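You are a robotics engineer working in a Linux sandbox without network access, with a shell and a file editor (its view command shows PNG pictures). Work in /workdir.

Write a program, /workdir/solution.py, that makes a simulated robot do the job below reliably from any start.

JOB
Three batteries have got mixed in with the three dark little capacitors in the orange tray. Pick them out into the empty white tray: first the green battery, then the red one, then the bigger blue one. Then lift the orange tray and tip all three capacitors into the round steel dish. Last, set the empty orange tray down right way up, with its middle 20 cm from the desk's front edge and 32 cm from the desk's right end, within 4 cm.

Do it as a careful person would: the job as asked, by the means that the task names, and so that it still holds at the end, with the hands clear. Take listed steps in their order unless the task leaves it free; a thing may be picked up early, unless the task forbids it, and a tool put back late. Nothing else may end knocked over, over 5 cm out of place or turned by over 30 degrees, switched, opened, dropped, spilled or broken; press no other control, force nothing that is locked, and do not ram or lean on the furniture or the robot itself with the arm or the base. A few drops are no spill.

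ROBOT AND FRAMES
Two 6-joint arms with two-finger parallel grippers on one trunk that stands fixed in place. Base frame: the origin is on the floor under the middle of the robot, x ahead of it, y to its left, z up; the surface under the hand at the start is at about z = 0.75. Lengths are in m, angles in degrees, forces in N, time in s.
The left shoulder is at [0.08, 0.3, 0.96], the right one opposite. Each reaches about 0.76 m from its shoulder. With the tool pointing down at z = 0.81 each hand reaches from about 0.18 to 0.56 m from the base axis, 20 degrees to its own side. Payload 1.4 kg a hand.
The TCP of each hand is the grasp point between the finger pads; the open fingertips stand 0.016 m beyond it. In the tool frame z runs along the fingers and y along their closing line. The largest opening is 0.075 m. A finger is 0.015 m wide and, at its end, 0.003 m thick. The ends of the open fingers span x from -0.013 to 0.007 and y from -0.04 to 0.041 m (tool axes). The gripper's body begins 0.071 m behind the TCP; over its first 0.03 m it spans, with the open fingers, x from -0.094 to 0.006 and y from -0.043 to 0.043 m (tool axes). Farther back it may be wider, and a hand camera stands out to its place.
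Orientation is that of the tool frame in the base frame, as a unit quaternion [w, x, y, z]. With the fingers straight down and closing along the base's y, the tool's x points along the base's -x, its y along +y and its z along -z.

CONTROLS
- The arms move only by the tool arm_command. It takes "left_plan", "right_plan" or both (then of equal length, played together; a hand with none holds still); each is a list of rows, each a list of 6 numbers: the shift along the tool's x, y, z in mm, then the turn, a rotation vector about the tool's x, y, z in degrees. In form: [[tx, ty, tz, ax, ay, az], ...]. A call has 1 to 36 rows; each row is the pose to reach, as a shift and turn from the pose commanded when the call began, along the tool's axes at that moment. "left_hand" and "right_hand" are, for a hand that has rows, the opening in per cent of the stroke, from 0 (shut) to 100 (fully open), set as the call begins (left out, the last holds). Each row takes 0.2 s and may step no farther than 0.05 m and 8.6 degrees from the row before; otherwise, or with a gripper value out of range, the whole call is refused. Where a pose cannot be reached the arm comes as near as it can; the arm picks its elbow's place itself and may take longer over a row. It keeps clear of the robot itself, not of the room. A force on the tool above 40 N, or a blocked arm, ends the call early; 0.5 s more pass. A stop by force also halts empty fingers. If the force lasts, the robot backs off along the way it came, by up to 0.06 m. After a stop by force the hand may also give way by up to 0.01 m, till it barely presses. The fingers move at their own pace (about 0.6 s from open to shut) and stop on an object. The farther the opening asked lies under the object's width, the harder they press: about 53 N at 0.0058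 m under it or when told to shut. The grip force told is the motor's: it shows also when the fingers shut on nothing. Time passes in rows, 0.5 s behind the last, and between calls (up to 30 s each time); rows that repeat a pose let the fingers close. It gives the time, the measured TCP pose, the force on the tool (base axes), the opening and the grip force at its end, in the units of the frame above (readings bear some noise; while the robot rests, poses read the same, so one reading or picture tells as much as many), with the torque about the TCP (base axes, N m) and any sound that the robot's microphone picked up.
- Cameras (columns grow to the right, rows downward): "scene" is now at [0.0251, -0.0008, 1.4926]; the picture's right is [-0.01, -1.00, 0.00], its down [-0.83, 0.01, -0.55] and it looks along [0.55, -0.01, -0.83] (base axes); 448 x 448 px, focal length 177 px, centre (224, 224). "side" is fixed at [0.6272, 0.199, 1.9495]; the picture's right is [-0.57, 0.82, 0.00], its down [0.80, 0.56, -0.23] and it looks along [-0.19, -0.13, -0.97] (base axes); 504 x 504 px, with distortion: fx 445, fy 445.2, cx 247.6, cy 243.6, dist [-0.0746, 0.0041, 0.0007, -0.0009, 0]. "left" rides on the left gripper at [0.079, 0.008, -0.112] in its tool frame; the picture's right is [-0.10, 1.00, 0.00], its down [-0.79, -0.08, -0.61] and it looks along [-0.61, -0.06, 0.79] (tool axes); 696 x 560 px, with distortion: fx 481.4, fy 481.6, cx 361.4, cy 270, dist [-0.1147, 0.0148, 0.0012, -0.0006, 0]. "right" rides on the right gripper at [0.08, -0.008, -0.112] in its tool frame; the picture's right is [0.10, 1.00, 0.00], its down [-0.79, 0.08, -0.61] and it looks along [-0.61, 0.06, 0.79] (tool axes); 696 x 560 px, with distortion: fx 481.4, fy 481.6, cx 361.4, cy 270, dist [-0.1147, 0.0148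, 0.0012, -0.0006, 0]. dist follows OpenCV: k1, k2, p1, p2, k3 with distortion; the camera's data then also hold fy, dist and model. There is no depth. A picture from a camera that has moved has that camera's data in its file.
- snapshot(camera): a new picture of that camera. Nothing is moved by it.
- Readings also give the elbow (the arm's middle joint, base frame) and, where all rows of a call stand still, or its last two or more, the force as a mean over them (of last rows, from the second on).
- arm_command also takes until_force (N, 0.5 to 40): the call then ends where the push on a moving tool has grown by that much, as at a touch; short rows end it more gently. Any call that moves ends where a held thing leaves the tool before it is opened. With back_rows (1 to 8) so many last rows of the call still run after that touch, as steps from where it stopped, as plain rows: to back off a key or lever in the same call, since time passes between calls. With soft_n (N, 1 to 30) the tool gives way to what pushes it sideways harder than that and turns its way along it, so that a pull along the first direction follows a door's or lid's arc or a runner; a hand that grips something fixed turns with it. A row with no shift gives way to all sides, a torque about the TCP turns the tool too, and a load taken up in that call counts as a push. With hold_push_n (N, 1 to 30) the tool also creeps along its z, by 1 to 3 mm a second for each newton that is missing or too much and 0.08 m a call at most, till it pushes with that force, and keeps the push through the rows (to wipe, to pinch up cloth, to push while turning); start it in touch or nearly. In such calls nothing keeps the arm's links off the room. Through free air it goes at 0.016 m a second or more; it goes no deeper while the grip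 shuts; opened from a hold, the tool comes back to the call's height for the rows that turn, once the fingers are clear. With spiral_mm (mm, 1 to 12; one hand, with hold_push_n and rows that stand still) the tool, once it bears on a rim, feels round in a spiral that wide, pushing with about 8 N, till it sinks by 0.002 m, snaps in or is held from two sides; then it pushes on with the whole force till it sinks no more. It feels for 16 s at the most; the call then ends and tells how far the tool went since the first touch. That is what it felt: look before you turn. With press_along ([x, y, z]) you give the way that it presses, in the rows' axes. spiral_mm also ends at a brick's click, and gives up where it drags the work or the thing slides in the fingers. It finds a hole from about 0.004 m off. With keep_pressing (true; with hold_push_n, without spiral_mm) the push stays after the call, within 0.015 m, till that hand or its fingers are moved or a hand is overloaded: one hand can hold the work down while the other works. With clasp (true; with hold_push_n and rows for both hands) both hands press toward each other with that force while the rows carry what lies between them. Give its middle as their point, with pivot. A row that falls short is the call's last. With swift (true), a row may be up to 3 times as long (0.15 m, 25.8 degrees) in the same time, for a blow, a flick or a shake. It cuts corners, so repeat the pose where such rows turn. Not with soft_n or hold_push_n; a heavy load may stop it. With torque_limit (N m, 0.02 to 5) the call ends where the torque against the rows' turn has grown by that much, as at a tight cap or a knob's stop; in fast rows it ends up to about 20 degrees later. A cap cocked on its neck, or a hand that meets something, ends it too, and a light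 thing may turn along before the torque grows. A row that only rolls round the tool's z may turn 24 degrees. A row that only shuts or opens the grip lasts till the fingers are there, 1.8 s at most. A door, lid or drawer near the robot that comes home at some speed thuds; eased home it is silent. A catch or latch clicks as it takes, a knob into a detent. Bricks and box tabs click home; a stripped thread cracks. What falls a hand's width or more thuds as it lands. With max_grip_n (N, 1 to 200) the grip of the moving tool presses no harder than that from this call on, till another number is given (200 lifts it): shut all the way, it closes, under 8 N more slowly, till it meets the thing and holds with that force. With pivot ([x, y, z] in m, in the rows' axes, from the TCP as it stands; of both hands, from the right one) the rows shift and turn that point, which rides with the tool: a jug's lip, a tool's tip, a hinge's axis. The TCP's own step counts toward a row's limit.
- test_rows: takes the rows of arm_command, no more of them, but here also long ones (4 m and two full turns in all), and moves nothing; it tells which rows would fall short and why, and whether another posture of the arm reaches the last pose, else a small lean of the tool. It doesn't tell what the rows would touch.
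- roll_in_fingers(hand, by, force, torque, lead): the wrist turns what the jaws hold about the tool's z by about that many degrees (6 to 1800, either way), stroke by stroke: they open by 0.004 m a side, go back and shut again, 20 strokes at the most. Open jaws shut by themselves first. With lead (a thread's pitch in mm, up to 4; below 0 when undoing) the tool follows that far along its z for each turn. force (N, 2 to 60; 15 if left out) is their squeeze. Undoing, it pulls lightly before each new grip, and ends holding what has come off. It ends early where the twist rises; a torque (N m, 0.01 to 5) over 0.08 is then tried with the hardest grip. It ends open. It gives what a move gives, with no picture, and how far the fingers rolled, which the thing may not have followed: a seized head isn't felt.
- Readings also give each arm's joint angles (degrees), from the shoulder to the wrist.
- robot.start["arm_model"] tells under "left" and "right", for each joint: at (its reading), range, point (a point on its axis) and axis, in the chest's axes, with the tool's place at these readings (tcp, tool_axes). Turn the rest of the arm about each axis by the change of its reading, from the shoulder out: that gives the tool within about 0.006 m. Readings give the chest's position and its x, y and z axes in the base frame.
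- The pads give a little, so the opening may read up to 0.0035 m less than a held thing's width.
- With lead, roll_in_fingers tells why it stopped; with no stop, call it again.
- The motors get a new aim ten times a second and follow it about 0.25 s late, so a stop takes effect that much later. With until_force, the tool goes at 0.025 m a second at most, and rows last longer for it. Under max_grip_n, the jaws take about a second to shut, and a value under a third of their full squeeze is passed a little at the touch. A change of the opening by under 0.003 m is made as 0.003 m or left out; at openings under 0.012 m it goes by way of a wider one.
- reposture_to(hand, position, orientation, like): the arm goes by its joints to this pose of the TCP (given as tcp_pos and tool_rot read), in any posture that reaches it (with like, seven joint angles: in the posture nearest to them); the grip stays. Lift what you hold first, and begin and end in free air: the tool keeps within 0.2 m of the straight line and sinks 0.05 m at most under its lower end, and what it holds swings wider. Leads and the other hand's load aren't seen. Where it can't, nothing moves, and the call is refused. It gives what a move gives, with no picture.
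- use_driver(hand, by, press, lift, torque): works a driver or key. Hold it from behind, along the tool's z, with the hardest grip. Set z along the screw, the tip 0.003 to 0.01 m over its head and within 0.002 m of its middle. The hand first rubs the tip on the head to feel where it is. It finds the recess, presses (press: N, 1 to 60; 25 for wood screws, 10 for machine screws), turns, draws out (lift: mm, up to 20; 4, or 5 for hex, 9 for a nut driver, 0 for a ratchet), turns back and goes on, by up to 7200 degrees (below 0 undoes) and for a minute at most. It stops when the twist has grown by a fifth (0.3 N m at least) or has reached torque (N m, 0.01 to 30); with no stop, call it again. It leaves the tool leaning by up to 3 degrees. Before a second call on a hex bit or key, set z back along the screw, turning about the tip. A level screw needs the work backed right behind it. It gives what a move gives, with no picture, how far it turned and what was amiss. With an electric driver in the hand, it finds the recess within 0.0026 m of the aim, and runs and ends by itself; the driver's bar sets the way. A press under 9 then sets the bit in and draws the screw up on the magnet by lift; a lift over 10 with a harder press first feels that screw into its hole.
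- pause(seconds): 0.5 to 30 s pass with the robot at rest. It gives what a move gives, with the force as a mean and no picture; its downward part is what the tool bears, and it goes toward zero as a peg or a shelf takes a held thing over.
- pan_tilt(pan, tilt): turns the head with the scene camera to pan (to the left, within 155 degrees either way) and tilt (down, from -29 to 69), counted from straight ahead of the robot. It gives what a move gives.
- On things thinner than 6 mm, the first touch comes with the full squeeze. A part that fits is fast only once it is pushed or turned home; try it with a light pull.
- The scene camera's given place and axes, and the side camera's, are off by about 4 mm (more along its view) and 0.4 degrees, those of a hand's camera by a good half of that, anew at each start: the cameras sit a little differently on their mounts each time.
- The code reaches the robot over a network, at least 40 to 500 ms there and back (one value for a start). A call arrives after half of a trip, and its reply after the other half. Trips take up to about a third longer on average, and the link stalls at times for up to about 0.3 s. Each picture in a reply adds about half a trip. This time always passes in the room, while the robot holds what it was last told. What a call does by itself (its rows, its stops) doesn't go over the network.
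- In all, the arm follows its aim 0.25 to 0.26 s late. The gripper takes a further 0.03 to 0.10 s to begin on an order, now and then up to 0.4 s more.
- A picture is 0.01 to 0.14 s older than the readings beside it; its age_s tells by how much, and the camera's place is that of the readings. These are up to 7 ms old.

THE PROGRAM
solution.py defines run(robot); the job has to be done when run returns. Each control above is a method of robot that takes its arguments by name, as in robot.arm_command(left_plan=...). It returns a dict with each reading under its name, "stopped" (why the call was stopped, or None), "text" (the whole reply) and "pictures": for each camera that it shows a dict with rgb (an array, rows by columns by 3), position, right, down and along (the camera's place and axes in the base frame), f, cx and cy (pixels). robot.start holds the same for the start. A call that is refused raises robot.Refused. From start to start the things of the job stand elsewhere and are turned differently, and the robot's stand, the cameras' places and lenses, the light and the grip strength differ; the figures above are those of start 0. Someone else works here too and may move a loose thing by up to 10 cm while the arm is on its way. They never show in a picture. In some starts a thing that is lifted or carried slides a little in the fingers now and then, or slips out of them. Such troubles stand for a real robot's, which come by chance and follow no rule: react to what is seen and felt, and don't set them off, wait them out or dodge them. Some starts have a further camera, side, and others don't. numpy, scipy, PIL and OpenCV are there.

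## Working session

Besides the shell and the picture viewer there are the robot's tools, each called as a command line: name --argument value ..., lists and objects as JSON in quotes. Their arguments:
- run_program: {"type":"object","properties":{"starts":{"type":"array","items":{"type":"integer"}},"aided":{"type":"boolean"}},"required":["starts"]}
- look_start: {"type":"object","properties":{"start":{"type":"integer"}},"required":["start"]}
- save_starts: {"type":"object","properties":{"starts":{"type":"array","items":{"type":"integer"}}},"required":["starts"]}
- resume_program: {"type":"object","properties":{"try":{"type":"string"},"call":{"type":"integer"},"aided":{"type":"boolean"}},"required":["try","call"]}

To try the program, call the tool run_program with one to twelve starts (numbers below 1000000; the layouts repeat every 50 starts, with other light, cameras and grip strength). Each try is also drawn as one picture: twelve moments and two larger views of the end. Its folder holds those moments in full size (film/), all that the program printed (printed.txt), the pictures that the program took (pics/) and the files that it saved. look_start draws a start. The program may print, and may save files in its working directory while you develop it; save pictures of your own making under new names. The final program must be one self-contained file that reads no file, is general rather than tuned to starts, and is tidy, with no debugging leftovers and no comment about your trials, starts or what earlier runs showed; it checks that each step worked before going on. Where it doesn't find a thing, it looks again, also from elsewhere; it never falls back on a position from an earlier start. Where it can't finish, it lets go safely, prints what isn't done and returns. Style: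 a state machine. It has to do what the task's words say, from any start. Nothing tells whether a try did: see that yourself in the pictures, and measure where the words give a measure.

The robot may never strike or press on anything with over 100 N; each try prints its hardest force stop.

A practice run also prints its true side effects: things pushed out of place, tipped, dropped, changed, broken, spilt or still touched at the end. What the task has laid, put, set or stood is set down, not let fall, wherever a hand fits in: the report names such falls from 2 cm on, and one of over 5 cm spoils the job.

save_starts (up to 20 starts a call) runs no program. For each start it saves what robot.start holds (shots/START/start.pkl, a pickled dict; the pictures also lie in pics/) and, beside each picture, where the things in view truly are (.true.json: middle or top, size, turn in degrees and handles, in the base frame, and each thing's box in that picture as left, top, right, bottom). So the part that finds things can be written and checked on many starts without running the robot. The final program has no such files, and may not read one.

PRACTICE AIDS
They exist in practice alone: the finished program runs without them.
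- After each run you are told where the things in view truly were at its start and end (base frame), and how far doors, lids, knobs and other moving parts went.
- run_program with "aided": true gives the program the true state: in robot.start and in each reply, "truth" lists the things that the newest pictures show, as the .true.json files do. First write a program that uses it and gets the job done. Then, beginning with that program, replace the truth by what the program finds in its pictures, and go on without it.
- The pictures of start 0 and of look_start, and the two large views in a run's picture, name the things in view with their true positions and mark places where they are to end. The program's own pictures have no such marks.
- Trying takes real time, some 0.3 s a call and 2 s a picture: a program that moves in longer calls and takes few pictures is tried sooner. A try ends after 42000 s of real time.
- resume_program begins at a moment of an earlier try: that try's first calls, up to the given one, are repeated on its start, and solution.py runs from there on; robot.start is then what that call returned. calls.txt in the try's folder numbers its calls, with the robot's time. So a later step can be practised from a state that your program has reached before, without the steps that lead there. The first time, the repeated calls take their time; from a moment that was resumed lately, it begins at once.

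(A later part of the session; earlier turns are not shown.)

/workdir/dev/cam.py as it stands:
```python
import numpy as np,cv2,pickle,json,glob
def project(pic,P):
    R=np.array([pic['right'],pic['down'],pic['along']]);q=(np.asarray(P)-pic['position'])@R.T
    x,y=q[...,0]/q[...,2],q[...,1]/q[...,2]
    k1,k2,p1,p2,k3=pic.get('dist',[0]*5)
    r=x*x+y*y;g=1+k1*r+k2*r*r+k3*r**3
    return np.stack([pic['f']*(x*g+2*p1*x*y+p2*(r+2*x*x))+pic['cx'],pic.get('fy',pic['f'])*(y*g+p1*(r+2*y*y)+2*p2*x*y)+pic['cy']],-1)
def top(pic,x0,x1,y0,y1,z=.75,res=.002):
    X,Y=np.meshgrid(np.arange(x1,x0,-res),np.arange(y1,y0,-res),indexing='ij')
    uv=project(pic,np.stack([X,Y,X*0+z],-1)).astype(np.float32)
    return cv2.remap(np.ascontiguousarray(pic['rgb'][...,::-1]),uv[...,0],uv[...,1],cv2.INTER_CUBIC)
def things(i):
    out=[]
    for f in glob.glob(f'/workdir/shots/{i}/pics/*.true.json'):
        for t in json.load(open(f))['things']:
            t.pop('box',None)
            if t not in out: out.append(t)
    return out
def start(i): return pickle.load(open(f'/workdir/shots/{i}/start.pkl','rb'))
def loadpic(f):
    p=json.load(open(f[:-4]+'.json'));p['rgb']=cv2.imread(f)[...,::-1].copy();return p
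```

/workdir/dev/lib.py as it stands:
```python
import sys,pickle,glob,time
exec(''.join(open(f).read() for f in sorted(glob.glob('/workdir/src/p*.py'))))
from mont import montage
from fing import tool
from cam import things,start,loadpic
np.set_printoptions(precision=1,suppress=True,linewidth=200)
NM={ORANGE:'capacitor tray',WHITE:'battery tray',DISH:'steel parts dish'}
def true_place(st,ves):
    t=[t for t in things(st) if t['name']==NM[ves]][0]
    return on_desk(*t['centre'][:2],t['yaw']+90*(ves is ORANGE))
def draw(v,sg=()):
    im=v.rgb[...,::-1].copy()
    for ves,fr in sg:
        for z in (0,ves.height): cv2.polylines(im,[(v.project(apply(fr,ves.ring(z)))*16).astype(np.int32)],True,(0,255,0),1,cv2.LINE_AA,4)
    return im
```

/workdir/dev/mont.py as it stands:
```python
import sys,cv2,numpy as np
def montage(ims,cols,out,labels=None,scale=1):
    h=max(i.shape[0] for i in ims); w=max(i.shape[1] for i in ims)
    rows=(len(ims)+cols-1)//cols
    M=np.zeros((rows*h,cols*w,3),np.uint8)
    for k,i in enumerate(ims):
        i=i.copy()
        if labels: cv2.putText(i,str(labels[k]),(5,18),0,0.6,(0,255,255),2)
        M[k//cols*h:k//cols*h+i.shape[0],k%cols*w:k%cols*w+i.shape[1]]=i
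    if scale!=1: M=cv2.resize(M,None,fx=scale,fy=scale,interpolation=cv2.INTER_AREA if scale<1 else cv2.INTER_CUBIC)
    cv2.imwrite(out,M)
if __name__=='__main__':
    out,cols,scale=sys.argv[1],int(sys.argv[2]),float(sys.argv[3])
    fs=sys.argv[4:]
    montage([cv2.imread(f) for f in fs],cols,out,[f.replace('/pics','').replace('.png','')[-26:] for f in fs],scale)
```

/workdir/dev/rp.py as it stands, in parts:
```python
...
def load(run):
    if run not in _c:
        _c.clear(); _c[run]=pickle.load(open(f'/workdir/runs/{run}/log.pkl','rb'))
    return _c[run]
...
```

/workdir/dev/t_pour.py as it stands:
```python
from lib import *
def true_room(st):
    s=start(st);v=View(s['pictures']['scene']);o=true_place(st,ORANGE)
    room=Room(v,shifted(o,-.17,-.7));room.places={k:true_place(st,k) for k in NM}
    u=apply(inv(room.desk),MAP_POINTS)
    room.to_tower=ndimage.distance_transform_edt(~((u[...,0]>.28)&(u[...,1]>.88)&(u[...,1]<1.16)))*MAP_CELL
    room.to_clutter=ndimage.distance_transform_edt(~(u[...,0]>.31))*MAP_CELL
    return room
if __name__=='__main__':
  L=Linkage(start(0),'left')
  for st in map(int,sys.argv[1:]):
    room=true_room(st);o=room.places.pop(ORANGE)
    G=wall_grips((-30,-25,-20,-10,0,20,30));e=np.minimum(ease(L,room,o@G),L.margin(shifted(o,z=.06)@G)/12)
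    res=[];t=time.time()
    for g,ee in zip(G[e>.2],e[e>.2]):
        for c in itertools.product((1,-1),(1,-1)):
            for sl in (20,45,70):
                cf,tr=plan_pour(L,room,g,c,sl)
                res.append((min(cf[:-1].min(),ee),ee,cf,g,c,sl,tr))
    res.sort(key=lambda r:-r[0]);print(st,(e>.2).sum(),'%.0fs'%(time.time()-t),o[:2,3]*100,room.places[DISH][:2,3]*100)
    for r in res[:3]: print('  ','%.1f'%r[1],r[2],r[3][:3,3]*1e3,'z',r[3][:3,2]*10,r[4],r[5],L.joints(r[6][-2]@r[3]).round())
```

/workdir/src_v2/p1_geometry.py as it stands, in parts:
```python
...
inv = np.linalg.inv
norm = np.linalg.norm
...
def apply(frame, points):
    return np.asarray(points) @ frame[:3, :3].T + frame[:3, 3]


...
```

```bash
cd /workdir && cat src/p6* && cat src/p3*
```

```text
# ---------------------------------------------------------------- driving an arm

class Arm:
    """Moves one arm. aim is the pose last commanded; the soft joints leave the tool a little off it."""
    STROKE, SHUT, MOST_ROWS = 0.075, 0.0006, 36

    def __init__(self, robot, side):
        self.robot, self.side, self.reply = robot, side, robot.start
        self.linkage = Linkage(robot.start, side)
        self.aim = self.tool
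        self.errors = np.zeros(3)  # the hand's tilt and height errors in the last good sighting
        self.contrast, self.mount = 0.15, np.zeros(3)
        self.calibrate(robot.start["pictures"][side])
        outward = 1 if side == "left" else -1
        self.rest = hand_pose((0.22, 0.46 * outward, 0.94), 40 * outward, 0)

    @property
    def tool(self):
        w, x, y, z = self.reply[self.side + "_tool_rot"]
        return pose(self.reply[self.side + "_tcp_pos"], Rotation.from_quat((x, y, z, w)).as_matrix())

    @property
    def opening(self):
        return self.reply[self.side + "_grip_width"]

    @property
    def lag(self):
        """How far the tool is above its aim."""
        return self.tool[2, 3] - self.aim[2, 3]

    @property
    def drift(self):
        return drift_about(self.tool[:3, 3], *self.errors)

    def calibrate(self, picture):
        """Keeps the camera's mounting error from the picture that shows the open fingertips best."""
        if self.opening > 0.07:
            contrast, mount = find_mount(View(picture, self.tool, self.opening), self.opening)
            if contrast > self.contrast:
                self.contrast, self.mount = contrast, mount

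    def look(self):
        picture = self.robot.snapshot(camera=self.side)["pictures"][self.side]
        self.calibrate(picture)
        return View(picture, self.tool, self.opening, self.mount)

    def command(self, poses, opening=None):
        """One call, with a pose to each row."""
        steps = [inv(self.aim) @ tool for tool in poses]
        order = {self.side + "_plan": [np.r_[1000 * step[:3, 3], turn_vector(step)].tolist() for step in steps]}
        if opening is not None:
            order[self.side + "_hand"] = float(np.clip(100 * opening / self.STROKE, 0, 100))
        stay_apart = opening is None and self.opening > self.SHUT
        self.reply = self.robot.arm_command(**order)
        self.aim = poses[-1]
        dbg_move(self, len(poses))  #D
        if self.reply["stopped"]:
            self.aim = self.tool
            kind = Trouble if "left the tool" in self.reply["stopped"] else Bump
            raise kind(f"the {self.side} arm was {self.reply['stopped']}")
        if stay_apart and self.opening < self.SHUT:
            raise Trouble(f"the {self.side} hand has lost what it held")

    def follow(self, poses, opening=None):
        """Goes through poses, and back the way it came if something holds it back."""
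        for first in range(0, len(poses), self.MOST_ROWS):
            start, part = self.aim, poses[first:first + self.MOST_ROWS]
            self.command(part, opening)
            if norm((self.tool - self.aim)[:2, 3]) > 0.03 or not same_pose(self.aim, self.tool, 0.05, 15):
                self.command([*part[-2::-1], start])
                raise Bump(f"the {self.side} arm was held back")

    def move(self, *targets, step=0.03, sweep=6.5, opening=None):
        """Goes straight from target to target and comes to rest."""
        self.follow(paced([self.aim, *targets], step, sweep) + [targets[-1]], opening)

    def set_fingers(self, opening):
        self.follow([self.aim] * 4, opening)

    def rise(self, height):
        self.move(self.linkage.raised(self.aim, height), step=0.015)

    def corrected(self, target, height):
        """The aim, at a height over a target, that puts the tool over it if the arm goes on trailing as it does."""
        aside = (target + self.aim - self.tool)[:2, 3]
        return pose((*aside, target[2, 3] + height), self.aim[:3, :3] @ self.tool[:3, :3].T @ target[:3, :3])

    def touch_down(self, target, tolerance=0.004, opening=None):
        """Comes straight down on a level pose, bears on it lightly and eases off. Tells how far above it is."""
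        target = self.drift @ target
        self.move(shifted(target, z=max(self.aim[2, 3] - target[2, 3], 0.02)), shifted(target, z=0.015),
                  step=0.008, opening=opening)
        for _ in range(6):
            if norm((self.tool - target)[:2, 3]) < tolerance:
                break
            self.move(self.corrected(target, 0.015))
        trailing = np.clip(self.lag, 0.005, 0.009)
        aim = self.corrected(target, -trailing)
        for depth in (0.005, 0.010, 0.015):
            self.move(shifted(aim, z=-depth), step=0.006)
            if self.lag > trailing + 0.003:
                break
        height = self.tool[2, 3] - target[2, 3]
        dbg("   miss", (self.tool - target)[:3, 3] * 1e3)  #D
        self.follow([shifted(self.aim, z=self.lag + 0.002)] * 2)
        return height

    def come_free(self):
        """Lifts the fingertips just off what they stand on, so that they do not drag it as they shut."""
        height = self.tool[2, 3] + 0.001
        while self.tool[2, 3] < height and self.lag > -0.02:
            self.follow([shifted(self.aim, z=0.002)] * 2)

    def travel(self, room, target, load=TIP_BALLS, wanted=0.045, **options):
        """Goes to a level pose clear of everything; load is balls that cover what is at the fingers."""
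        rise, balls = self.errors[2], np.vstack([HAND_BALLS, load])
        route = plan_route(self.linkage, room, shifted(self.aim, z=-rise), target, balls, wanted)
        if route is None:
            raise Trouble(f"the {self.side} arm finds no clear way")
        try:
            self.move(*shifted(route, z=rise), **options)
        except Bump:
            room.to_tower -= 0.015
            raise

    def park(self, room):
        if room is None:
            self.move(self.rest)
        elif not same_pose(self.aim, self.rest, 0.03, 5):
            self.travel(room, self.rest, step=0.04)

    def easiest(self, room, tools, costs):
        """The most comfortable of some tool poses, each less its cost and the turn that it takes to get there."""
        tools = np.array(tools)
        comfort = ease(self.linkage, room, tools)
        if comfort.max() < 0.1:
            raise Trouble(f"the {self.side} arm cannot get there")
        turns = np.degrees(Rotation.from_matrix(self.aim[:3, :3].T @ tools[:, :3, :3]).magnitude())
        return tools[np.where(comfort < 0.1, -np.inf, np.minimum(comfort, 1) - costs - turns / 500).argmax()]

    def look_at(self, room, place, yaw=None, lean=15, distance=1.0, opening=STROKE):
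        """Takes a picture with a place of the desk just beyond the fingers."""
        yaw = bearing(place - self.linkage.foot) / 2 if yaw is None else yaw
        choices = np.array(list(itertools.product(np.arange(-90, 91, 15), range(-30, 41, 10))))
        tools = [hand_pose(place, yaw + swerve, slope) @ pose(np.array((0.035 - slope / 3000, 0, -0.13)) * distance)
                 for swerve, slope in choices]
        costs = abs(choices[:, 0]) / 200 + abs(choices[:, 1] - lean) / 60
        self.travel(room, self.easiest(room, tools, costs), opening=opening)
        return self.look()


# ---------------------------------------------------------------- finding the small things and the desk

PATCH = np.stack(np.meshgrid(np.arange(-45, 46), np.arange(-45, 46), 0, indexing="ij"), -1)[:, :, 0] / 1000


def part_colour(view, part):
    if part is GREEN:
        mask = (view.red < -0.3) & (view.blue < 0.25)
    elif part is RED:
        mask = (view.red > 0.45) & (view.red + view.blue > 0.68) & (abs(view.blue - 0.1) < 0.3)
    elif part is BLUE:
        mask = (view.blue > 0.55) & (view.red < 0.1)
    else:
        around = cv2.morphologyEx(view.light, cv2.MORPH_CLOSE, np.ones((61, 61), np.uint8))
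        return opened(~view.wood | (view.light < 0.42 * around), 2)
    return opened(mask & (view.light > 0.05), 1)


def bare_floor(view, vessel):
    """Where the picture has the colour of a vessel's floor, or of the desk and the trays on it."""
    if vessel is None:
        return view.wood | view.colour_of(ORANGE) | view.colour_of(WHITE)
    return view.red - view.blue > 0.1 if vessel is ORANGE else view.colour_of(vessel)


def match_cylinder(evidence, part):
    """The level pose in a patch, with x along the part, at which the part covers the most evidence."""
    def match(yaw):
        along, across, _ = np.moveaxis(PATCH[15:-15, 15:-15] @ turn((0, 0, yaw)), -1, 0)
        shape = np.maximum(1 - (across / (0.65 * part.diameter)) ** 2, 0)
        shape *= np.clip((part.length / 2 - abs(along)) * 1000, 0, 1)
        scores = cv2.filter2D(evidence, -1, shape / shape.sum(), borderType=cv2.BORDER_CONSTANT)
        return scores.max(), yaw, scores.argmax()

    rough = max(match(yaw) for yaw in range(0, 180, 10))[1]
    _, yaw, cell = max(match(yaw) for yaw in range(rough - 6, rough + 7))
    return pose(PATCH.reshape(-1, 3)[cell], turn((0, 0, yaw)))


def find_part(view, part, drift, room, astray):
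    """The level frame under the lying part, with x along it, or None. If astray, it may also lie on the desk."""
    own = part_colour(view, part) & view.free
    own = cv2.morphologyEx(own.astype(np.uint8), cv2.MORPH_CLOSE, disc(5)) > 0
    others = np.any([part_colour(view, other) for other in BATTERIES], axis=0)
    found = []
    for blob in blobs(grown(own, 4), 250):
        place = view.on_plane(pixels_of(blob), drift, DESK_Z + 0.008).mean(0)
        holder, floor = room.holder_of(place), room.floor_at(place)
        in_tray = holder in (ORANGE, WHITE) and part is not CAPACITOR
        if not in_tray and not (astray and room.is_bare(place, 0.0) and norm(place - view.camera[:3, 3]) < 0.4):
            continue
        place[2] = floor + 0.7 * part.diameter
        pixels = view.project(apply(drift, PATCH + place))
        coloured = view.sample(own & blob, pixels)
        bare = view.sample(bare_floor(view, holder) | others, pixels)
        frame = match_cylinder(np.where(coloured, 1.0, (0.4 - bare) * view.sample(view.free, pixels)), part)
        along, across, _ = np.moveaxis(abs(apply(inv(frame), PATCH)), -1, 0)
        inside = (along < part.length / 2) & (across < part.diameter / 2)
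        around = (along > part.length / 2 + 0.008) | (across > part.diameter / 2 + 0.005)
        near = (along < part.length / 2 + 0.016) & (across < part.diameter / 2 + 0.013)
        score = (coloured[inside].sum() - 2 * coloured[around].sum()) / inside.sum()
        if score > 0.3 and (in_tray or bare[around & near].mean() > 0.82):
            found.append((in_tray + score, shifted(frame, *place[:2], floor)))
    return max(found, key=lambda entry: entry[0])[1] if found else None


def shows_in_hand(view, part, hold):
    """Whether the part's colour shows where the fingers should be holding it."""
    body = np.vstack([part.outline + (0, 0, z) for z in (0, part.diameter)])
    place = view.region(apply(view.tool @ inv(hold), body))
    dbg("   in hand", part_colour(view, part)[place].mean().round(2))  #D
    return part_colour(view, part)[place].mean() > 0.015


def tray_contents(view, sighting):
    """Points on whatever lies in the orange tray."""
    opening = view.region(apply(sighting.frame, ORANGE.ring(ORANGE.height, 0.002)))
    things = opened(opening & view.free & (~bare_floor(view, ORANGE) | part_colour(view, RED)), 1)
    if not things.any():
        return np.empty((0, 3))
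    return apply(sighting.level, view.on_plane(pixels_of(things), sighting.frame, TRAY_FLOOR + 0.007))


MAP_X, MAP_Y, MAP_CELL = 0.1, -0.9, 0.004
MAP_POINTS = np.stack(np.meshgrid(MAP_X + MAP_CELL * np.arange(280), MAP_Y + MAP_CELL * np.arange(450), DESK_Z,
                                  indexing="ij"), -1)[:, :, 0]


def from_above(view, image):
    """An image of the view, spread out over the map of the desk's plane."""
    pixels = view.project(MAP_POINTS).astype(np.float32)
    return cv2.remap(image.astype(np.float32), pixels[..., 0], pixels[..., 1], cv2.INTER_LINEAR)


def straightest_line(along, across, slopes):
    """The slope and offset of the line that most of the points lie on, and how many do."""
    def support(slope):
        offsets = across - slope * along
        close = abs(offsets[:, None] - offsets) < 0.005
        best = close[close.sum(1).argmax()]
        return best.sum(), -offsets[best].std(), slope, offsets[best].mean()
    count, _, slope, offset = max(support(slope) for slope in slopes)
    return slope, offset, count


def find_desk(view):
    """The frame at the desk's front right corner: x goes inward, y along the front edge. Or None."""
    bright = (from_above(view, view.light) > 0.6) & (from_above(view, view.wood | view.glare) > 0.5)
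    tops = blobs(opened(bright, 1), 10000)
    if not tops:
        return None
    top = tops[0]
    columns = np.flatnonzero(top.sum(0) > 20)[15:200]
    front = MAP_X + MAP_CELL * (top[:, columns].argmax(0) - 0.5)
    slope, offset, on_front = straightest_line(MAP_Y + MAP_CELL * columns, front, np.arange(-0.4, 0.4, 0.005))
    frame = on_desk(offset, 0, -np.degrees(np.arctan(slope)))
    rows = np.flatnonzero(top.sum(1) > 20)[5:130]
    ends = apply(inv(frame), MAP_POINTS[rows, top[rows].argmax(1)])
    ends = ends[ends[:, 1] < np.percentile(ends[:, 1], 10) + 0.015]
    if on_front < 50 or len(ends) < 30:
        return None
    return frame @ pose((0, np.median(ends[:, 1]) - MAP_CELL / 2, 0))


def distance_to_tower(view, desk):
    """A map of the distance to the big dark box at the back of the desk, less a margin for the camera's errors."""
    depth, along, _ = np.moveaxis(apply(inv(desk), MAP_POINTS), -1, 0)
    light = np.where((depth > 0.2) & (depth < 0.5) & (along > 0.1) & (along < 1.2), from_above(view, view.light), 1)
    whole, darkest = (blobs(opened(light < limit, 12), 1) for limit in (0.38, 0.28))
    if not whole:
        return np.ones(depth.shape)
    face = (darkest or whole)[0]
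    front = np.median(np.where(face, depth, 1).min(0)[face.any(0)])
    return beside_and_over(along[whole[0]].min() - 0.009 - along, front - 0.012 - depth) - 0.018


def beside_and_over(beside, over):
    """The distance from a box, given the distances from two of its faces; negative inside."""
    return np.hypot(np.maximum(beside, 0), np.maximum(over, 0)) + np.minimum(np.maximum(beside, over), 0)


class Room:
    """What is known of the desk and of what stands on it."""
    CLUTTER_HEIGHT = 0.03
    TRUNK_FRONT = 0.08

    def __init__(self, view, desk):
        self.desk = desk
        self.places = {}     # the best known frame of each vessel that stands on the desk
        self.from_head = {}  # its frame as the head camera last saw it
        self.update(view)
        behind = apply(inv(desk), MAP_POINTS)[..., 0] > 0.24
        taken = behind & (from_above(view, view.wood & (view.light > 0.45) | view.glare) < 0.5)
        taken &= from_above(view, grown(self.covered(view), 3)) < 0.5
        self.to_clutter = ndimage.distance_transform_edt(~opened(taken, 1)) * MAP_CELL
        self.to_tower = distance_to_tower(view, desk)

    def note(self, view, vessel, last=None):
        """Notes where the head camera sees a vessel. Tells whether it does."""
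        view.free &= view.region(apply(self.desk, list(itertools.product((0.006, 0.5), (0, 1.3), (0,)))))
        sighting = find_vessel(view, vessel, last)
        if sighting is None or self.depth(sighting.level[:3, 3]) > WORK_DEPTH + 0.05 * (vessel in self.from_head):
            return False
        self.from_head[vessel] = sighting.level
        if vessel not in self.places or norm((sighting.level - self.places[vessel])[:2, 3]) > 0.025:
            self.places[vessel] = sighting.level
        return True

    def update(self, view):
        """Tells whether the head camera sees all the vessels."""
        return all([self.note(view, vessel) for vessel in (ORANGE, WHITE, DISH)])

    def covered(self, view):
        """The part of a head camera's picture that the vessels cover."""
        mask = np.zeros_like(view.free)
        for vessel, frame in self.from_head.items():
            mask |= view.region(apply(frame, np.vstack([vessel.ring(0), vessel.ring(vessel.height)])))
        return mask

    def desk_in_dish(self, view):
        """The share of the dish's known place in which the head camera sees bare desk."""
        inside = view.region(apply(self.places[DISH], DISH.ring(DISH.height, 0.012)))
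        desk = view.wood & (view.light > 0.5) & (view.blue < 0.1) & (view.red < 0.1)
        dbg("   dish wood", opened(desk, 1)[inside].mean().round(3))  #D
        return opened(desk, 1)[inside].mean()

    def specks(self, view):
        """The places of small dark things that the head camera sees on the open desk, the largest first."""
        around = cv2.morphologyEx(view.light, cv2.MORPH_CLOSE, disc(3))
        mask = (around > 0.6) & (view.light < 0.8 * around) & ~grown(self.covered(view), 2)
        places = [view.on_plane(pixels_of(blob), np.eye(4), DESK_Z).mean(0) for blob in blobs(mask, 1)]
        return [place for place in places if self.is_bare(place, 0.012) and self.depth(place) > 0.01
                and abs(place[1]) < WORK_WIDTH - 0.1]

    @property
    def goal(self):
        return self.desk @ pose((GOAL_FROM_FRONT, GOAL_FROM_RIGHT, 0))

    def without(self, vessel):
        room = copy.copy(self)
        room.places = {other: frame for other, frame in self.places.items() if other is not vessel}
        return room

    def depth(self, place):
        """How far a place is from the desk's front edge; infinite if it is off the desk's working part."""
        depth, along, _ = apply(inv(self.desk), place)
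        return depth if depth > 0 and 0.1 < along < 1.25 else np.inf

    def holder_of(self, place):
        """The vessel that a place lies in, or None."""
        for vessel, frame in self.places.items():
            if vessel.gap(apply(inv(frame), (place[0], place[1], DESK_Z))) < 0:
                return vessel
        return None

    def is_bare(self, place, margin):
        """Whether a place is on the desk's working part, clear of what is known to stand there."""
        clearance = self.clearance(np.array([(*place[:2], DESK_Z)]), desk=False)[0]
        return self.depth(place) < WORK_DEPTH and abs(place[1]) < WORK_WIDTH and clearance > margin

    def walls(self):
        """Points along the vessels' walls; the dish's high wall needs a wider berth."""
        return np.vstack([apply(frame, along_sides(vessel.ring(0, inset))) for vessel, frame in self.places.items()
                          for inset in ((-0.008,) if vessel is DISH else (0, TRAY_WALL))])

    def floor_at(self, place):
        return DESK_Z + (TRAY_FLOOR if self.holder_of(place) else 0.0)

    def clearance(self, points, ignore=(), desk=True):
        """The distance of points from the desk and the things on it."""
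        height = points[..., 2] - DESK_Z
        cells = np.moveaxis((points[..., :2] - (MAP_X, MAP_Y)) / MAP_CELL, -1, 0)
        to_tower, to_clutter = (ndimage.map_coordinates(distances, cells, order=0, mode="nearest")
                                for distances in (self.to_tower, self.to_clutter))
        gaps = [points[..., 0] - self.TRUNK_FRONT, to_tower, beside_and_over(to_clutter, height - self.CLUTTER_HEIGHT)]
        if desk:
            gaps.append(beside_and_over(-apply(inv(self.desk), points)[..., 0], height))
        for vessel, frame in self.places.items():
            if vessel not in ignore:
                local = apply(inv(frame), points)
                gaps.append(beside_and_over(vessel.gap(local), local[..., 2] - vessel.height))
        return np.min(gaps, axis=0)
```

View /workdir/dev/m1.png

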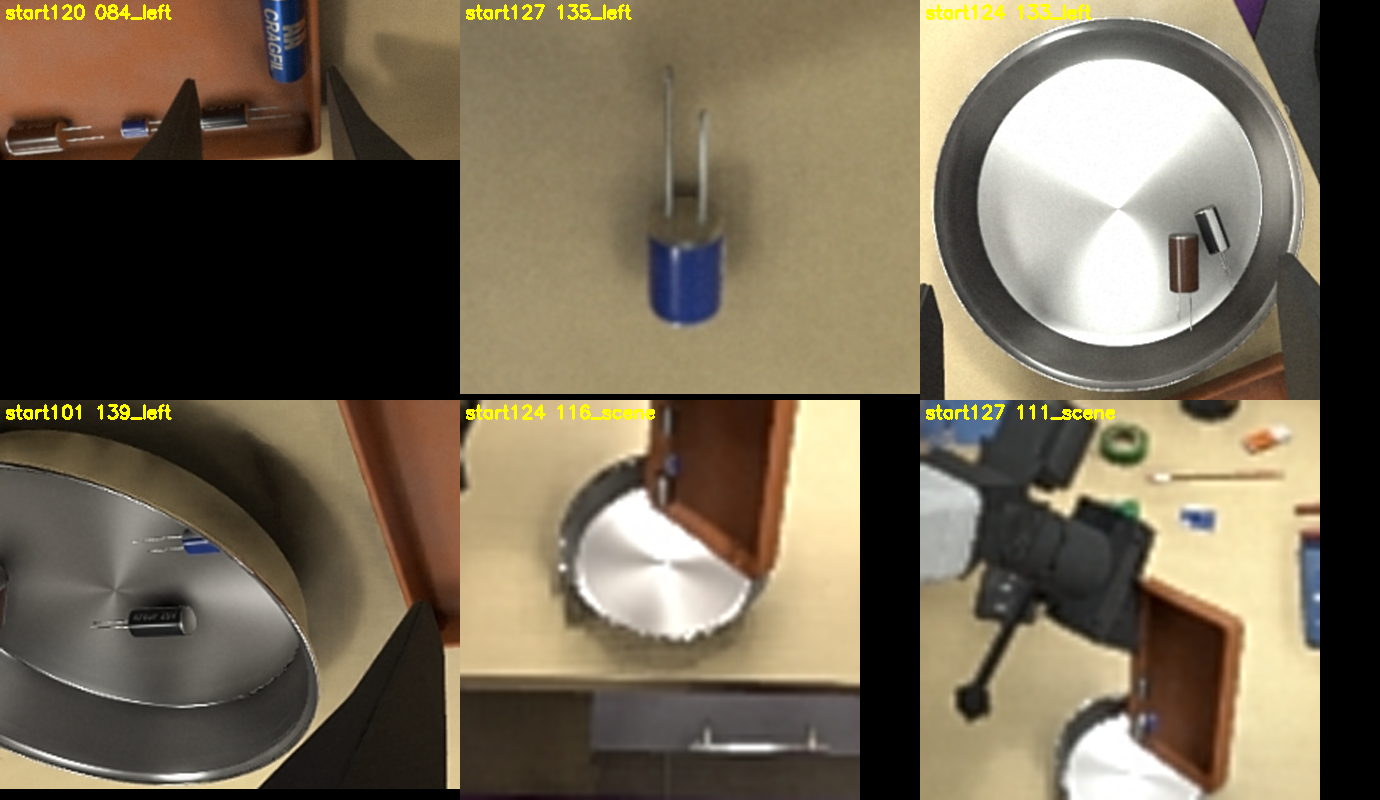

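```bash
cd /workdir && cat src/p1* && cat dev/t_slant.py && cat dev/debug.py && cat dev/mkexp.py
```

```text
"""Sort three batteries out of the orange tray, tip its capacitors into the steel dish, put the tray away.

The head camera finds the desk and gives rough places. Close up, the known shapes of the trays and of the
dish are fitted to the hand camera's picture, which also tells how far the hand is off its readings.
The left hand moves the batteries and pours; the right hand takes the tray on to its place.
Lengths are in metres, angles in degrees, poses are 4 x 4 matrices.
"""
import copy
import itertools
from dataclasses import dataclass

import cv2
import numpy as np
from scipy import ndimage
from scipy.optimize import least_squares
from scipy.spatial import cKDTree
from scipy.spatial.transform import Rotation

DESK_Z = 0.75
WORK_DEPTH, WORK_WIDTH = 0.31, 0.60  # loose things are looked for so far from the desk's edge and to either side
GOAL_FROM_FRONT, GOAL_FROM_RIGHT = 0.20, 0.32


class Trouble(Exception):
    """A step cannot be done."""


class Bump(Trouble):
    """An arm has met something on its way."""


# ---------------------------------------------------------------- geometry

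inv = np.linalg.inv
norm = np.linalg.norm


def turn(vector):
    """The rotation matrix of a rotation vector in degrees."""
    return cv2.Rodrigues(np.radians(np.asarray(vector, float)))[0]


def turn_vector(matrix):
    return Rotation.from_matrix(matrix[:3, :3]).as_rotvec(degrees=True)


def pose(position=(0, 0, 0), rotation=None):
    result = np.eye(4)
    result[:3, 3] = position
    if rotation is not None:
        result[:3, :3] = rotation
    return result


def on_desk(x, y, yaw):
    return pose((x, y, DESK_Z), turn((0, 0, yaw)))


def hand_pose(position, yaw, lean):
    """Fingers down and leaning towards yaw; at yaw 0 they close along y and the camera is behind them."""
    return pose(position, turn((0, 0, yaw)) @ turn((0, 180 - lean, 0)))


def shifted(frame, x=0.0, y=0.0, z=0.0):
    return pose((x, y, z)) @ frame


def apply(frame, points):
    return np.asarray(points) @ frame[:3, :3].T + frame[:3, 3]


def yaw_of(frame):
    return bearing(frame[:3, 0])


def bearing(vector):
    return np.degrees(np.arctan2(vector[1], vector[0]))


def heading(yaw):
    return np.array([np.cos(np.radians(yaw)), np.sin(np.radians(yaw)), 0.0])


def wrap(angle, period=360.0):
    return (angle + period / 2) % period - period / 2


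def between(start, end, step, sweep):
    """Poses along the straight way from start to end, no farther apart than step and sweep."""
    shift = end[:3, 3] - start[:3, 3]
    spin = turn_vector(start[:3, :3].T @ end[:3, :3])
    count = max(1, int(np.ceil(max(norm(shift) / step, norm(spin) / sweep))))
    return [pose(start[:3, 3] + shift * part, start[:3, :3] @ turn(spin * part))
            for part in np.arange(1, count + 1) / count]


def same_pose(one, other, shift, angle):
    miss = inv(one) @ other
    return norm(miss[:3, 3]) < shift and norm(turn_vector(miss)) < angle


def along_sides(corners):
    """Points close together along the sides of a polygon."""
    return np.vstack([np.linspace(start, end, int(norm(end - start) / 0.003) + 1, endpoint=False)
                      for start, end in zip(corners, np.roll(corners, -1, 0))])


def rectangle(half_x, half_y):
    return along_sides(np.array([(1, 1, 0), (-1, 1, 0), (-1, -1, 0), (1, -1, 0)]) * (half_x, half_y, 0))


@dataclass(frozen=True)
class Vessel:
    """A tray or dish: a rounded rectangle with a wall. Its frame lies on the desk under its middle."""
    name: str
    half_x: float
    half_y: float
    height: float
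    corner: float
    fading: tuple  # between these heights its outer wall changes from the desk's mirrored colour to its own

    def ring(self, z, inset=0.0):
        angles = np.radians(np.linspace(0, 90, 4 if self.corner < 0.02 else 9))
        points = []
        for quarter, (sx, sy) in enumerate(((1, 1), (-1, 1), (-1, -1), (1, -1))):
            for angle in angles[:-1 if self.corner == self.half_x else None] + quarter * np.pi / 2:
                points.append((sx * (self.half_x - self.corner) + (self.corner - inset) * np.cos(angle),
                               sy * (self.half_y - self.corner) + (self.corner - inset) * np.sin(angle), z))
        return np.array(points)

    def gap(self, points):
        """How far points of its own frame lie outside its wall, seen from above; negative inside."""
        over = np.abs(np.asarray(points)[..., :2]) - (self.half_x - self.corner, self.half_y - self.corner)
        return norm(np.maximum(over, 0), axis=-1) + np.minimum(over.max(-1), 0) - self.corner


ORANGE = Vessel("orange tray", 0.055, 0.080, 0.020, 0.008, (0.001, 0.002))
WHITE = Vessel("white tray", 0.065, 0.075, 0.016, 0.008, (0.004, 0.014))
DISH = Vessel("steel dish", 0.075, 0.075, 0.042, 0.075, (0.040, 0.041))
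TRAY_FLOOR, TRAY_WALL = 0.004, 0.003


@dataclass(frozen=True)
class Part:
    """A small cylinder that lies on its side, and the tray that it is to be put in."""
    name: str
    length: float
    diameter: float
    thinnest: float
    home: Vessel

    @property
    def outline(self):
        return rectangle(self.length / 2 + 0.003, self.diameter / 2)

    def fits(self, opening):
        """Whether shut fingers that stand so far apart can be holding it, and it alone."""
        return self.thinnest - 0.0037 < opening < self.diameter + 0.0004


GREEN = Part("green battery", 0.044, 0.0105, 0.0105, WHITE)
RED = Part("red battery", 0.044, 0.0105, 0.0105, WHITE)
BLUE = Part("blue battery", 0.050, 0.0145, 0.0145, WHITE)
CAPACITOR = Part("spilt capacitor", 0.022, 0.012, 0.007, ORANGE)
BATTERIES = (GREEN, RED, BLUE)
from t_pour import *
import lib
from multiprocessing import Pool
def one(a):
    st,slant,dip=a
    lib.SLANTS=(slant,); lib.LIP_HEIGHTS=np.array((25,-10,-12,-12,-8,-2,2,5))/1000+np.r_[0,[dip]*7]/1000
    s=start(st);L=Linkage(s,'left')
    room=true_room(st);u=apply(inv(room.desk),MAP_POINTS)
    room.to_tower=beside_and_over(.275-u[...,0],.882-u[...,1])-.015
    w,g=POURING.best_grip(L,room,np.empty((0,3)))
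    if g is None: return (-1,0,0)
    n=len(plan_pour(L,room.without(ORANGE),g)[1])
    return w,n,int(np.flatnonzero([(x==g).all() for x in POURING.grips])[0])
if __name__=='__main__':
    with Pool(2) as p:
        for slant,dip in eval(sys.argv[1]):
            t=time.time(); r=np.array(p.map(one,[(s,slant,dip) for s in range(0,50)]))
            print('slant',slant,'dip',dip,'worth pct',np.round(np.percentile(r[:,0],(0,4,10,25,50)),2).tolist(),'n',np.bincount(r[:,1].astype(int))[6:],'grips',dict(zip(*[x.tolist() for x in np.unique(r[:,2].astype(int),return_counts=True)])),round(time.time()-t),flush=True)


import pickle, time
np.set_printoptions(precision=1, suppress=True, linewidth=200)
DBG = []
CALLS = []
def dbg(*a):
    DBG.append(' '.join(str(x) for x in a))
def dbg_move(arm, n):
    r, t = arm.reply, arm.tool
    dbg(f"  #{len(CALLS)} {arm.side[0]} n{n} t{r['clock']} aim{arm.aim[:3,3]*1e3} lag{(t[:3,3]-arm.aim[:3,3])*1e3} {turn_vector(t[:3,:3]@arm.aim[:3,:3].T)} w{arm.opening*1e3:.1f} F{np.array(r[arm.side+'_wrist_force'])} m{arm.linkage.margin(arm.aim):.0f}", r['stopped'] or '')
class Recorder:
    def __init__(s, robot):
        s.r = robot; s.start = robot.start; s.Refused = robot.Refused; s.truth = robot.start.get('truth')
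    def __getattr__(s, name):
        def call(**kw):
            reply = getattr(s.r, name)(**kw)
            CALLS.append((name, kw, reply))
            if reply.get('truth'): s.truth = reply['truth']
            if name == 'snapshot': dbg(f"  #{len(CALLS)} snap", kw['camera'])
            return reply
        return call
def dbg_truth(robot, *names):
    for t in robot.truth or []:
        if t['name'] in names: dbg('    TRUE', t['name'], np.array(t['centre'])*1e3, t['yaw'], t['tilt'])
def dbg_sight(job, vessel, g):
    name={ORANGE:'capacitor tray',WHITE:'battery tray',DISH:'steel parts dish'}[vessel]
    t=[(np.array(t['centre'])*1e3,t['yaw'],t['tilt']) for t in job.robot.truth or [] if t['name']==name]
    dbg("   sight", vessel.name, g and f"{g.level[:2,3]*1e3} yaw {yaw_of(g.level):.1f} {'' if is_level(g.level) else f'LEAN {g.level[:3,2]*100} z{g.level[2,3]*1e3:.0f} '}s{g.score:.2f} d{g.doubt*1e3:.1f} e{g.errors*(1,1,1e3)}", 'TRUE', *(t[0] if t else ()))
def dbg_parts(job, seen):
    t=[f"{np.array(t['centre'])*1e3}{t['yaw']:.0f}" for t in job.robot.truth or [] if t['name'] in ('small battery','aa battery')]
    dbg("   parts", *[f"{p.name[0]}{job.lying[p][:2,3]*1e3}{yaw_of(job.lying[p]):.0f}" for p in seen], 'TRUE', *t)
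def dbg_pour(job):
    if job.robot.truth:
        job.robot.snapshot(camera='scene'); dbg_truth(job.robot, 'capacitor tray', 'capacitor')
def dbg_save(robot):
    open('dbg.txt', 'w').write('\n'.join(DBG) + '\n')
    pickle.dump((robot.start, CALLS), open('log.pkl', 'wb'))
_run = run
def run(robot):
    robot = Recorder(robot)
    try:
        (globals().get('experiment') or _run)(robot)
    finally:
        dbg_save(robot)
import sys,json,glob,subprocess
m={}
for a in sys.argv[1:]:
    s,mode=a.split(':')
    for f in glob.glob(f'/workdir/shots/{int(s)%50}/pics/*scene*.true.json'):
        d=json.load(open(f)); d=d['things'] if isinstance(d,dict) and 'things' in d else d
        m[tuple([t for t in d if t['name']=='steel parts dish'][0]['centre'][:2])]=mode
open('/tmp/extra.py','w').write(f'MODES={m!r}\n'+open('/workdir/dev/faults.py').read())
print(m); subprocess.run(['/workdir/build.sh','debug','/tmp/extra.py'])
```

```bash
cd /workdir && grep -n "POUR_ANGLES =\|LIP_HEIGHTS =\|SURE_ANGLES =\|SLANTS =" solution.py; nproc; free -g | head -2; python3 -c "import mujoco; print(mujoco.__version__)"; python3 - <<'E'
import json,glob
f=sorted(glob.glob('/workdir/shots/0/pics/*left*.true.json'))[0]
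d=json.load(open(f)); d=d['things'] if isinstance(d,dict) and 'things' in d else d
for t in d:
    if 'capac' in t['name'] or 'dish' in t['name']: print({k:v for k,v in t.items() if k!='box'})
E
sed -n '/^def paced/,/^def /p' src/p4*.py | head -30
```

```text
899:POUR_ANGLES = np.array((80, 90, 100, 108, 115, 120, 125))
900:SURE_ANGLES = 5  # so many of them have to be reached
2
               total        used        free      shared  buff/cache   available
Mem:               3           0           3           0           0           3
3.10.0
{'name': 'capacitor tray', 'centre': [0.52, 0.2, 0.76], 'size': [0.16, 0.11, 0.02], 'yaw': -90.0, 'tilt': 0, 'foot_top_z': [0.75, 0.77]}
{'name': 'steel parts dish', 'centre': [0.468, 0.028, 0.771], 'size': [0.15, 0.146, 0.042], 'yaw': 178.0, 'tilt': 0, 'foot_top_z': [0.75, 0.792]}
{'name': 'capacitor', 'centre': [0.555, 0.249, 0.759], 'size': [0.038, 0.009, 0.009], 'yaw': -90.0, 'tilt': 0, 'foot_top_z': [0.754, 0.763]}
{'name': 'capacitor', 'centre': [0.558, 0.209, 0.758], 'size': [0.03, 0.007, 0.007], 'yaw': -90.0, 'tilt': 0, 'foot_top_z': [0.754, 0.761]}
{'name': 'capacitor', 'centre': [0.555, 0.164, 0.76], 'size': [0.043, 0.012, 0.012], 'yaw': -90.0, 'tilt': 0, 'foot_top_z': [0.754, 0.766]}
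def paced(poses, step, sweep):
    """Poses along a chain of poses, evenly spaced by step or sweep at the most, without its first."""
    fine = [poses[0]]
    for tool in poses[1:]:
        fine += between(fine[-1], tool, step / 5, sweep / 5)
    gone = np.cumsum([max(norm((after - before)[:3, 3]) / step, norm(turn_vector(inv(before) @ after)) / sweep)
                      for before, after in zip(fine, fine[1:])])
    marks = np.linspace(0, gone[-1], int(np.ceil(gone[-1])) + 1)[1:-1]
    return [fine[1 + abs(gone - mark).argmin()] for mark in marks] + [poses[-1]]
```

```bash
cd /workdir && diff <(cat src/p*.py | grep -v '#D$') solution.py; cat dev/t_pour.py | head -30; cat dev/py; cat dev/lib.py | head
```

```text
899,902c899,900
< POUR_ANGLES = np.array((70, 78, 90, 100, 108, 115, 120, 125))
< LIP_HEIGHTS = np.array((25, -10, -12, -12, -8, -2, 2, 5)) / 1000  # over the dish's rim: a short fall, no bouncing out
< SURE_ANGLES = 6  # so many of them have to be reached
< SLANTS = (20, 70)
---
> POUR_ANGLES = np.array((80, 90, 100, 108, 115, 120, 125))
> SURE_ANGLES = 5  # so many of them have to be reached
935c933
<     for angle, height in zip(POUR_ANGLES, LIP_HEIGHTS):
---
>     for angle in POUR_ANGLES:
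937c935,936
<         trays.append(pose((-0.008, aside, DISH.height + height) - rotation @ lip, rotation))
---
>         place = (-0.008, aside, DISH.height + np.interp(angle, (80, 100), (0.025, 0.010)))
>         trays.append(pose(place - rotation @ lip, rotation))
960c959
<     for slant, corner in itertools.product(SLANTS, corners):
---
>     for slant, corner in itertools.product((20, 70), corners):
966c965
<         worth = min(comfort[:SURE_ANGLES].min(), 0.8) * (1 if slant == SLANTS[0] else 0.5)
---
>         worth = min(comfort[:SURE_ANGLES].min(), 0.8) * (1 if slant == 20 else 0.5)
from lib import *
def true_room(st):
    s=start(st);v=View(s['pictures']['scene']);o=true_place(st,ORANGE)
    room=Room(v,shifted(o,-.17,-.7));room.places={k:true_place(st,k) for k in NM}
    u=apply(inv(room.desk),MAP_POINTS)
    room.to_tower=ndimage.distance_transform_edt(~((u[...,0]>.28)&(u[...,1]>.88)&(u[...,1]<1.16)))*MAP_CELL
    room.to_clutter=ndimage.distance_transform_edt(~(u[...,0]>.31))*MAP_CELL
    return room
if __name__=='__main__':
  L=Linkage(start(0),'left')
  for st in map(int,sys.argv[1:]):
    room=true_room(st);o=room.places.pop(ORANGE)
    G=wall_grips((-30,-25,-20,-10,0,20,30));e=np.minimum(ease(L,room,o@G),L.margin(shifted(o,z=.06)@G)/12)
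    res=[];t=time.time()
    for g,ee in zip(G[e>.2],e[e>.2]):
        for c in itertools.product((1,-1),(1,-1)):
            for sl in (20,45,70):
                cf,tr=plan_pour(L,room,g,c,sl)
                res.append((min(cf[:-1].min(),ee),ee,cf,g,c,sl,tr))
    res.sort(key=lambda r:-r[0]);print(st,(e>.2).sum(),'%.0fs'%(time.time()-t),o[:2,3]*100,room.places[DISH][:2,3]*100)
    for r in res[:3]: print('  ','%.1f'%r[1],r[2],r[3][:3,3]*1e3,'z',r[3][:3,2]*10,r[4],r[5],L.joints(r[6][-2]@r[3]).round())
#!/bin/bash
cd /workdir/dev; PYTHONPATH=.:$PYTHONPATH python3 "$@"
import sys,pickle,glob,time
exec(''.join(open(f).read() for f in sorted(glob.glob('/workdir/src/p*.py'))))
from mont import montage
from fing import tool
from cam import things,start,loadpic
np.set_printoptions(precision=1,suppress=True,linewidth=200)
NM={ORANGE:'capacitor tray',WHITE:'battery tray',DISH:'steel parts dish'}
def true_place(st,ves):
    t=[t for t in things(st) if t['name']==NM[ves]][0]
    return on_desk(*t['centre'][:2],t['yaw']+90*(ves is ORANGE))
```

```bash
cd /workdir/dev && cat > toy.py <<'E'
"""My own rough model of the pour (guessed shapes and contact values), to compare styles."""
import mujoco, numpy as np, sys, time
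from scipy.spatial.transform import Rotation as R
from multiprocessing import Pool
def rv(*v): return R.from_rotvec(np.radians(v))
def model(rng, damp):
    mu=rng.uniform(.3,.7)
    g=[]
    for k in range(24):
        a=k*15; r=rv(0,0,a)*rv(0,20,0); p=rv(0,0,a).apply((.0685,0,.028)); q=r.as_quat()[[3,0,1,2]]
        g.append(f'<geom type="box" size=".0015 .0105 .015" pos="{p[0]} {p[1]} {p[2]}" quat="{q[0]} {q[1]} {q[2]} {q[3]}"/>')
    caps=''
    for i,(d,L,T,x,y) in enumerate(((.012,.022,.043,.035,-.036),(.009,.017,.038,.035,.049),(.007,.011,.030,.038,.009))):
        b0=-T/2+L/2; s=d*.2
        caps+=f'''<body pos="0 0 0"><freejoint/><geom type="cylinder" size="{d/2} {L/2}" pos="0 {-b0} 0" zaxis="0 1 0" density="1500"/>
        <geom type="capsule" size=".0004" fromto="{s} {T/2-L} 0 {s} {-T/2} 0" density="7000"/><geom type="capsule" size=".0004" fromto="{-s} {T/2-L} 0 {-s} {-T/2+.004} 0" density="7000"/></body>'''
    xml=f'''<mujoco><option timestep="0.001" cone="elliptic" integrator="implicitfast"/><default><geom friction="{mu} .002 .00005" condim="6" solref="0.004 {damp}" solimp=".95 .99 .0005"/></default>
    <worldbody><geom type="plane" size="1 1 .1"/><geom type="cylinder" size=".066 .007" pos="0 0 .007"/>{''.join(g)}
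    <body><freejoint/><inertial pos="0 0 0" mass="100" diaginertia="10 10 10"/>
    <geom type="box" size=".055 .08 .002" pos="0 0 .002" contype="2" conaffinity="0"/>
    <geom type="box" size=".0015 .08 .01" pos=".0535 0 .01" contype="2" conaffinity="0"/><geom type="box" size=".0015 .08 .01" pos="-.0535 0 .01" contype="2" conaffinity="0"/>
    <geom type="box" size=".055 .0015 .01" pos="0 .0785 .01" contype="2" conaffinity="0"/><geom type="box" size=".055 .0015 .01" pos="0 -.0785 .01" contype="2" conaffinity="0"/></body>
    {caps.replace('<geom ','<geom conaffinity="3" ')}</worldbody></mujoco>'''
    return mujoco.MjModel.from_xml_string(xml)
def tray(cy,angle,slant,x,y,h):
    lip=np.array((.05,cy*.075,.02)); way=(np.sin(np.radians(slant)),cy*np.cos(np.radians(slant)))
    b=np.degrees(np.arctan2(way[1],way[0])); r=rv(0,angle,0)*rv(0,0,-b)
    return np.array((x,y*cy,.042+h))-r.apply(lip), r
def trial(a):
    seed,keys,damp=a
    rng=np.random.default_rng(seed); m=model(rng,damp); d=mujoco.MjData(m); cy=(1,-1)[seed%2]
    keys=np.array(keys,float); keys[:,3:]/=1e3; keys[:,3:]+=rng.normal(0,.005,3); keys[:,2]+=rng.normal(0,4); keys[1:,1]+=rng.normal(0,3)
    T=np.cumsum(keys[:,0]); ts=np.arange(0,T[-1]+1.5,.02)
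    P=np.array([np.interp(ts,T,keys[:,k]) for k in range(1,6)]).T
    from scipy.ndimage import gaussian_filter1d as gf
    P=gf(P,4,axis=0,mode='nearest'); F=[tray(cy,*p) for p in P]
    p0,r0=F[0]
    for i,(dd,x,y) in enumerate(((.012,.035,-.036),(.009,.035,.049),(.007,.038,.009))):
        d.qpos[7+7*i:10+7*i]=p0+r0.apply((x+rng.normal(0,.002),y+rng.normal(0,.001),.0042+dd/2)); d.qpos[10+7*i:14+7*i]=(r0*rv(0,0,rng.normal(0,2))*rv(0,rng.uniform(-20,20),0)).as_quat()[[3,0,1,2]]
    top=np.zeros(3); zs=[]
    for (p,r),(p2,r2) in zip(F,F[1:]):
        d.qpos[:3]=p; d.qpos[3:7]=r.as_quat()[[3,0,1,2]]; d.qvel[:3]=(p2-p)/.02+(0,0,.098); d.qvel[3:6]=(r.inv()*r2).as_rotvec()/.02
        d.qvel[2]-=.098; d.qfrc_applied[2]=981
        mujoco.mj_step(m,d,20)
        top=np.maximum(top,[np.linalg.norm(d.qvel[6+6*i:8+6*i]) for i in range(3)])
    pos=d.xipos[2:5]; r=np.hypot(pos[:,0],pos[:,1]); loc=F[-1][1].inv().apply(pos-F[-1][0])
    intray=(abs(loc[:,0])<.055)&(abs(loc[:,1])<.08)&(loc[:,2]<.022)&(loc[:,2]>0)
    return np.r_[r>.075,intray.sum(),top.max(),cy]
def style(slant,hs,x=-8,y=8,angles=(70,78,90,100,108,115,120,125),pre=()):
    k=[(0.5,0,slant,x,y,70)]+list(pre); last=k[-1][1]
    for i,(a,h) in enumerate(zip(angles,hs)):
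        s=slant
        k.append((abs(a-last)/(20 if i==0 else 10)+.1,a,s,x,y,h)); last=a
        if i==0: k.append((1,a,s,x,y,h))
    return k+[(.4,*k[-3][1:]),(.4,*k[-1][1:])]*2
OLD=(25,25,17,10,10,10,10,10); LOW=(25,-4,-6,-6,-2,4,8,11)
def compare(styles,n=100,damps=(1,.4)):
    with Pool(2) as p:
        for name,k in styles.items():
            s=f'{name:22s}'
            for damp in damps:
                r=np.array(p.map(trial,[(i,k,damp) for i in range(n)]))
                s+=f' | d{damp} out {int(r[:,:3].any(1).sum()):3d} by cap {r[:,:3].sum(0).astype(int)} stay {int((r[:,3]>0).sum())} vh p50/90 {np.percentile(r[:,4],(50,90)).round(2)}'
            print(s,flush=True)
if __name__=='__main__':
    t=time.time(); compare({'old20':style(20,OLD)},40); print(time.time()-t)
E
python3 toy.py
```

```text
old20                  | d1 out   0 by cap [0 0 0] stay 0 vh p50/90 [0.54 0.72] | d0.4 out   0 by cap [0 0 0] stay 0 vh p50/90 [0.52 0.8 ]
55.94732117652893
```

```bash
cd /workdir/dev && cat > toy1.py <<'E'
from toy import *
S={'old20':style(20,OLD),'low20':style(20,LOW),'old30':style(30,OLD),'low30':style(30,LOW),'low30 x+15':style(30,LOW,x=15),'low45':style(45,LOW,y=15),'low70':style(70,LOW,y=-25)}
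if __name__=='__main__': compare(S,100,(.15,))
E
timeout 570 python3 toy1.py
```

```text
old20                  | d0.15 out 100 by cap [100 100 100] stay 0 vh p50/90 [100.89 618.75]
low20                  | d0.15 out 100 by cap [100 100 100] stay 0 vh p50/90 [100.89 618.75]
old30                  | d0.15 out 100 by cap [100 100 100] stay 0 vh p50/90 [118.96 514.47]
low30                  | d0.15 out 100 by cap [100 100 100] stay 0 vh p50/90 [118.96 550.91]
low30 x+15             | d0.15 out 100 by cap [100 100 100] stay 0 vh p50/90 [ 97.78 407.22]
low45                  | d0.15 out 100 by cap [100 100 100] stay 0 vh p50/90 [123.91 325.68]
low70                  | d0.15 out 100 by cap [100 100 100] stay 0 vh p50/90 [121.68 589.66]WARNING: Nan, Inf or huge value in QACC at DOF 18. The simulation is unstable. Time = 6.0910.

WARNING: Nan, Inf or huge value in QACC at DOF 18. The simulation is unstable. Time = 8.4880.

WARNING: Nan, Inf or huge value in QACC at DOF 15. The simulation is unstable. Time = 9.2880.

WARNING: Nan, Inf or huge value in QACC at DOF 12. The simulation is unstable. Time = 7.6780.

WARNING: Nan, Inf or huge value in QACC at DOF 18. The simulation is unstable. Time = 6.0910.

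WARNING: Nan, Inf or huge value in QACC at DOF 15. The simulation is unstable. Time = 9.2880.

WARNING: Nan, Inf or huge value in QACC at DOF 18. The simulation is unstable. Time = 8.4880.

WARNING: Nan, Inf or huge value in QACC at DOF 21. The simulation is unstable. Time = 8.8640.

WARNING: Nan, Inf or huge value in QACC at DOF 21. The simulation is unstable. Time = 0.7360.

WARNING: Nan, Inf or huge value in QACC at DOF 21. The simulation is unstable. Time = 8.8640.

WARNING: Nan, Inf or huge value in QACC at DOF 23. The simulation is unstable. Time = 6.9750.

WARNING: Nan, Inf or huge value in QACC at DOF 21. The simulation is unstable. Time = 0.7360.

WARNING: Nan, Inf or huge value in QACC at DOF 12. The simulation is unstable. Time = 13.9490.

WARNING: Nan, Inf or huge value in QACC at DOF 21. The simulation is unstable. Time = 13.1510.

WARNING: Nan, Inf or huge value in QACC at DOF 21. The simulation is unstable. Time = 12.3990.

WARNING: Nan, Inf or huge value in QACC at DOF 18. The simulation is unstable. Time = 13.1160.

WARNING: Nan, Inf or huge value in QACC at DOF 23. The simulation is unstable. Time = 1.7330.

WARNING: Nan, Inf or huge value in QACC at DOF 21. The simulation is unstable. Time = 0.6740.

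WARNING: Nan, Inf or huge value in QACC at DOF 21. The simulation is unstable. Time = 9.4750.
```

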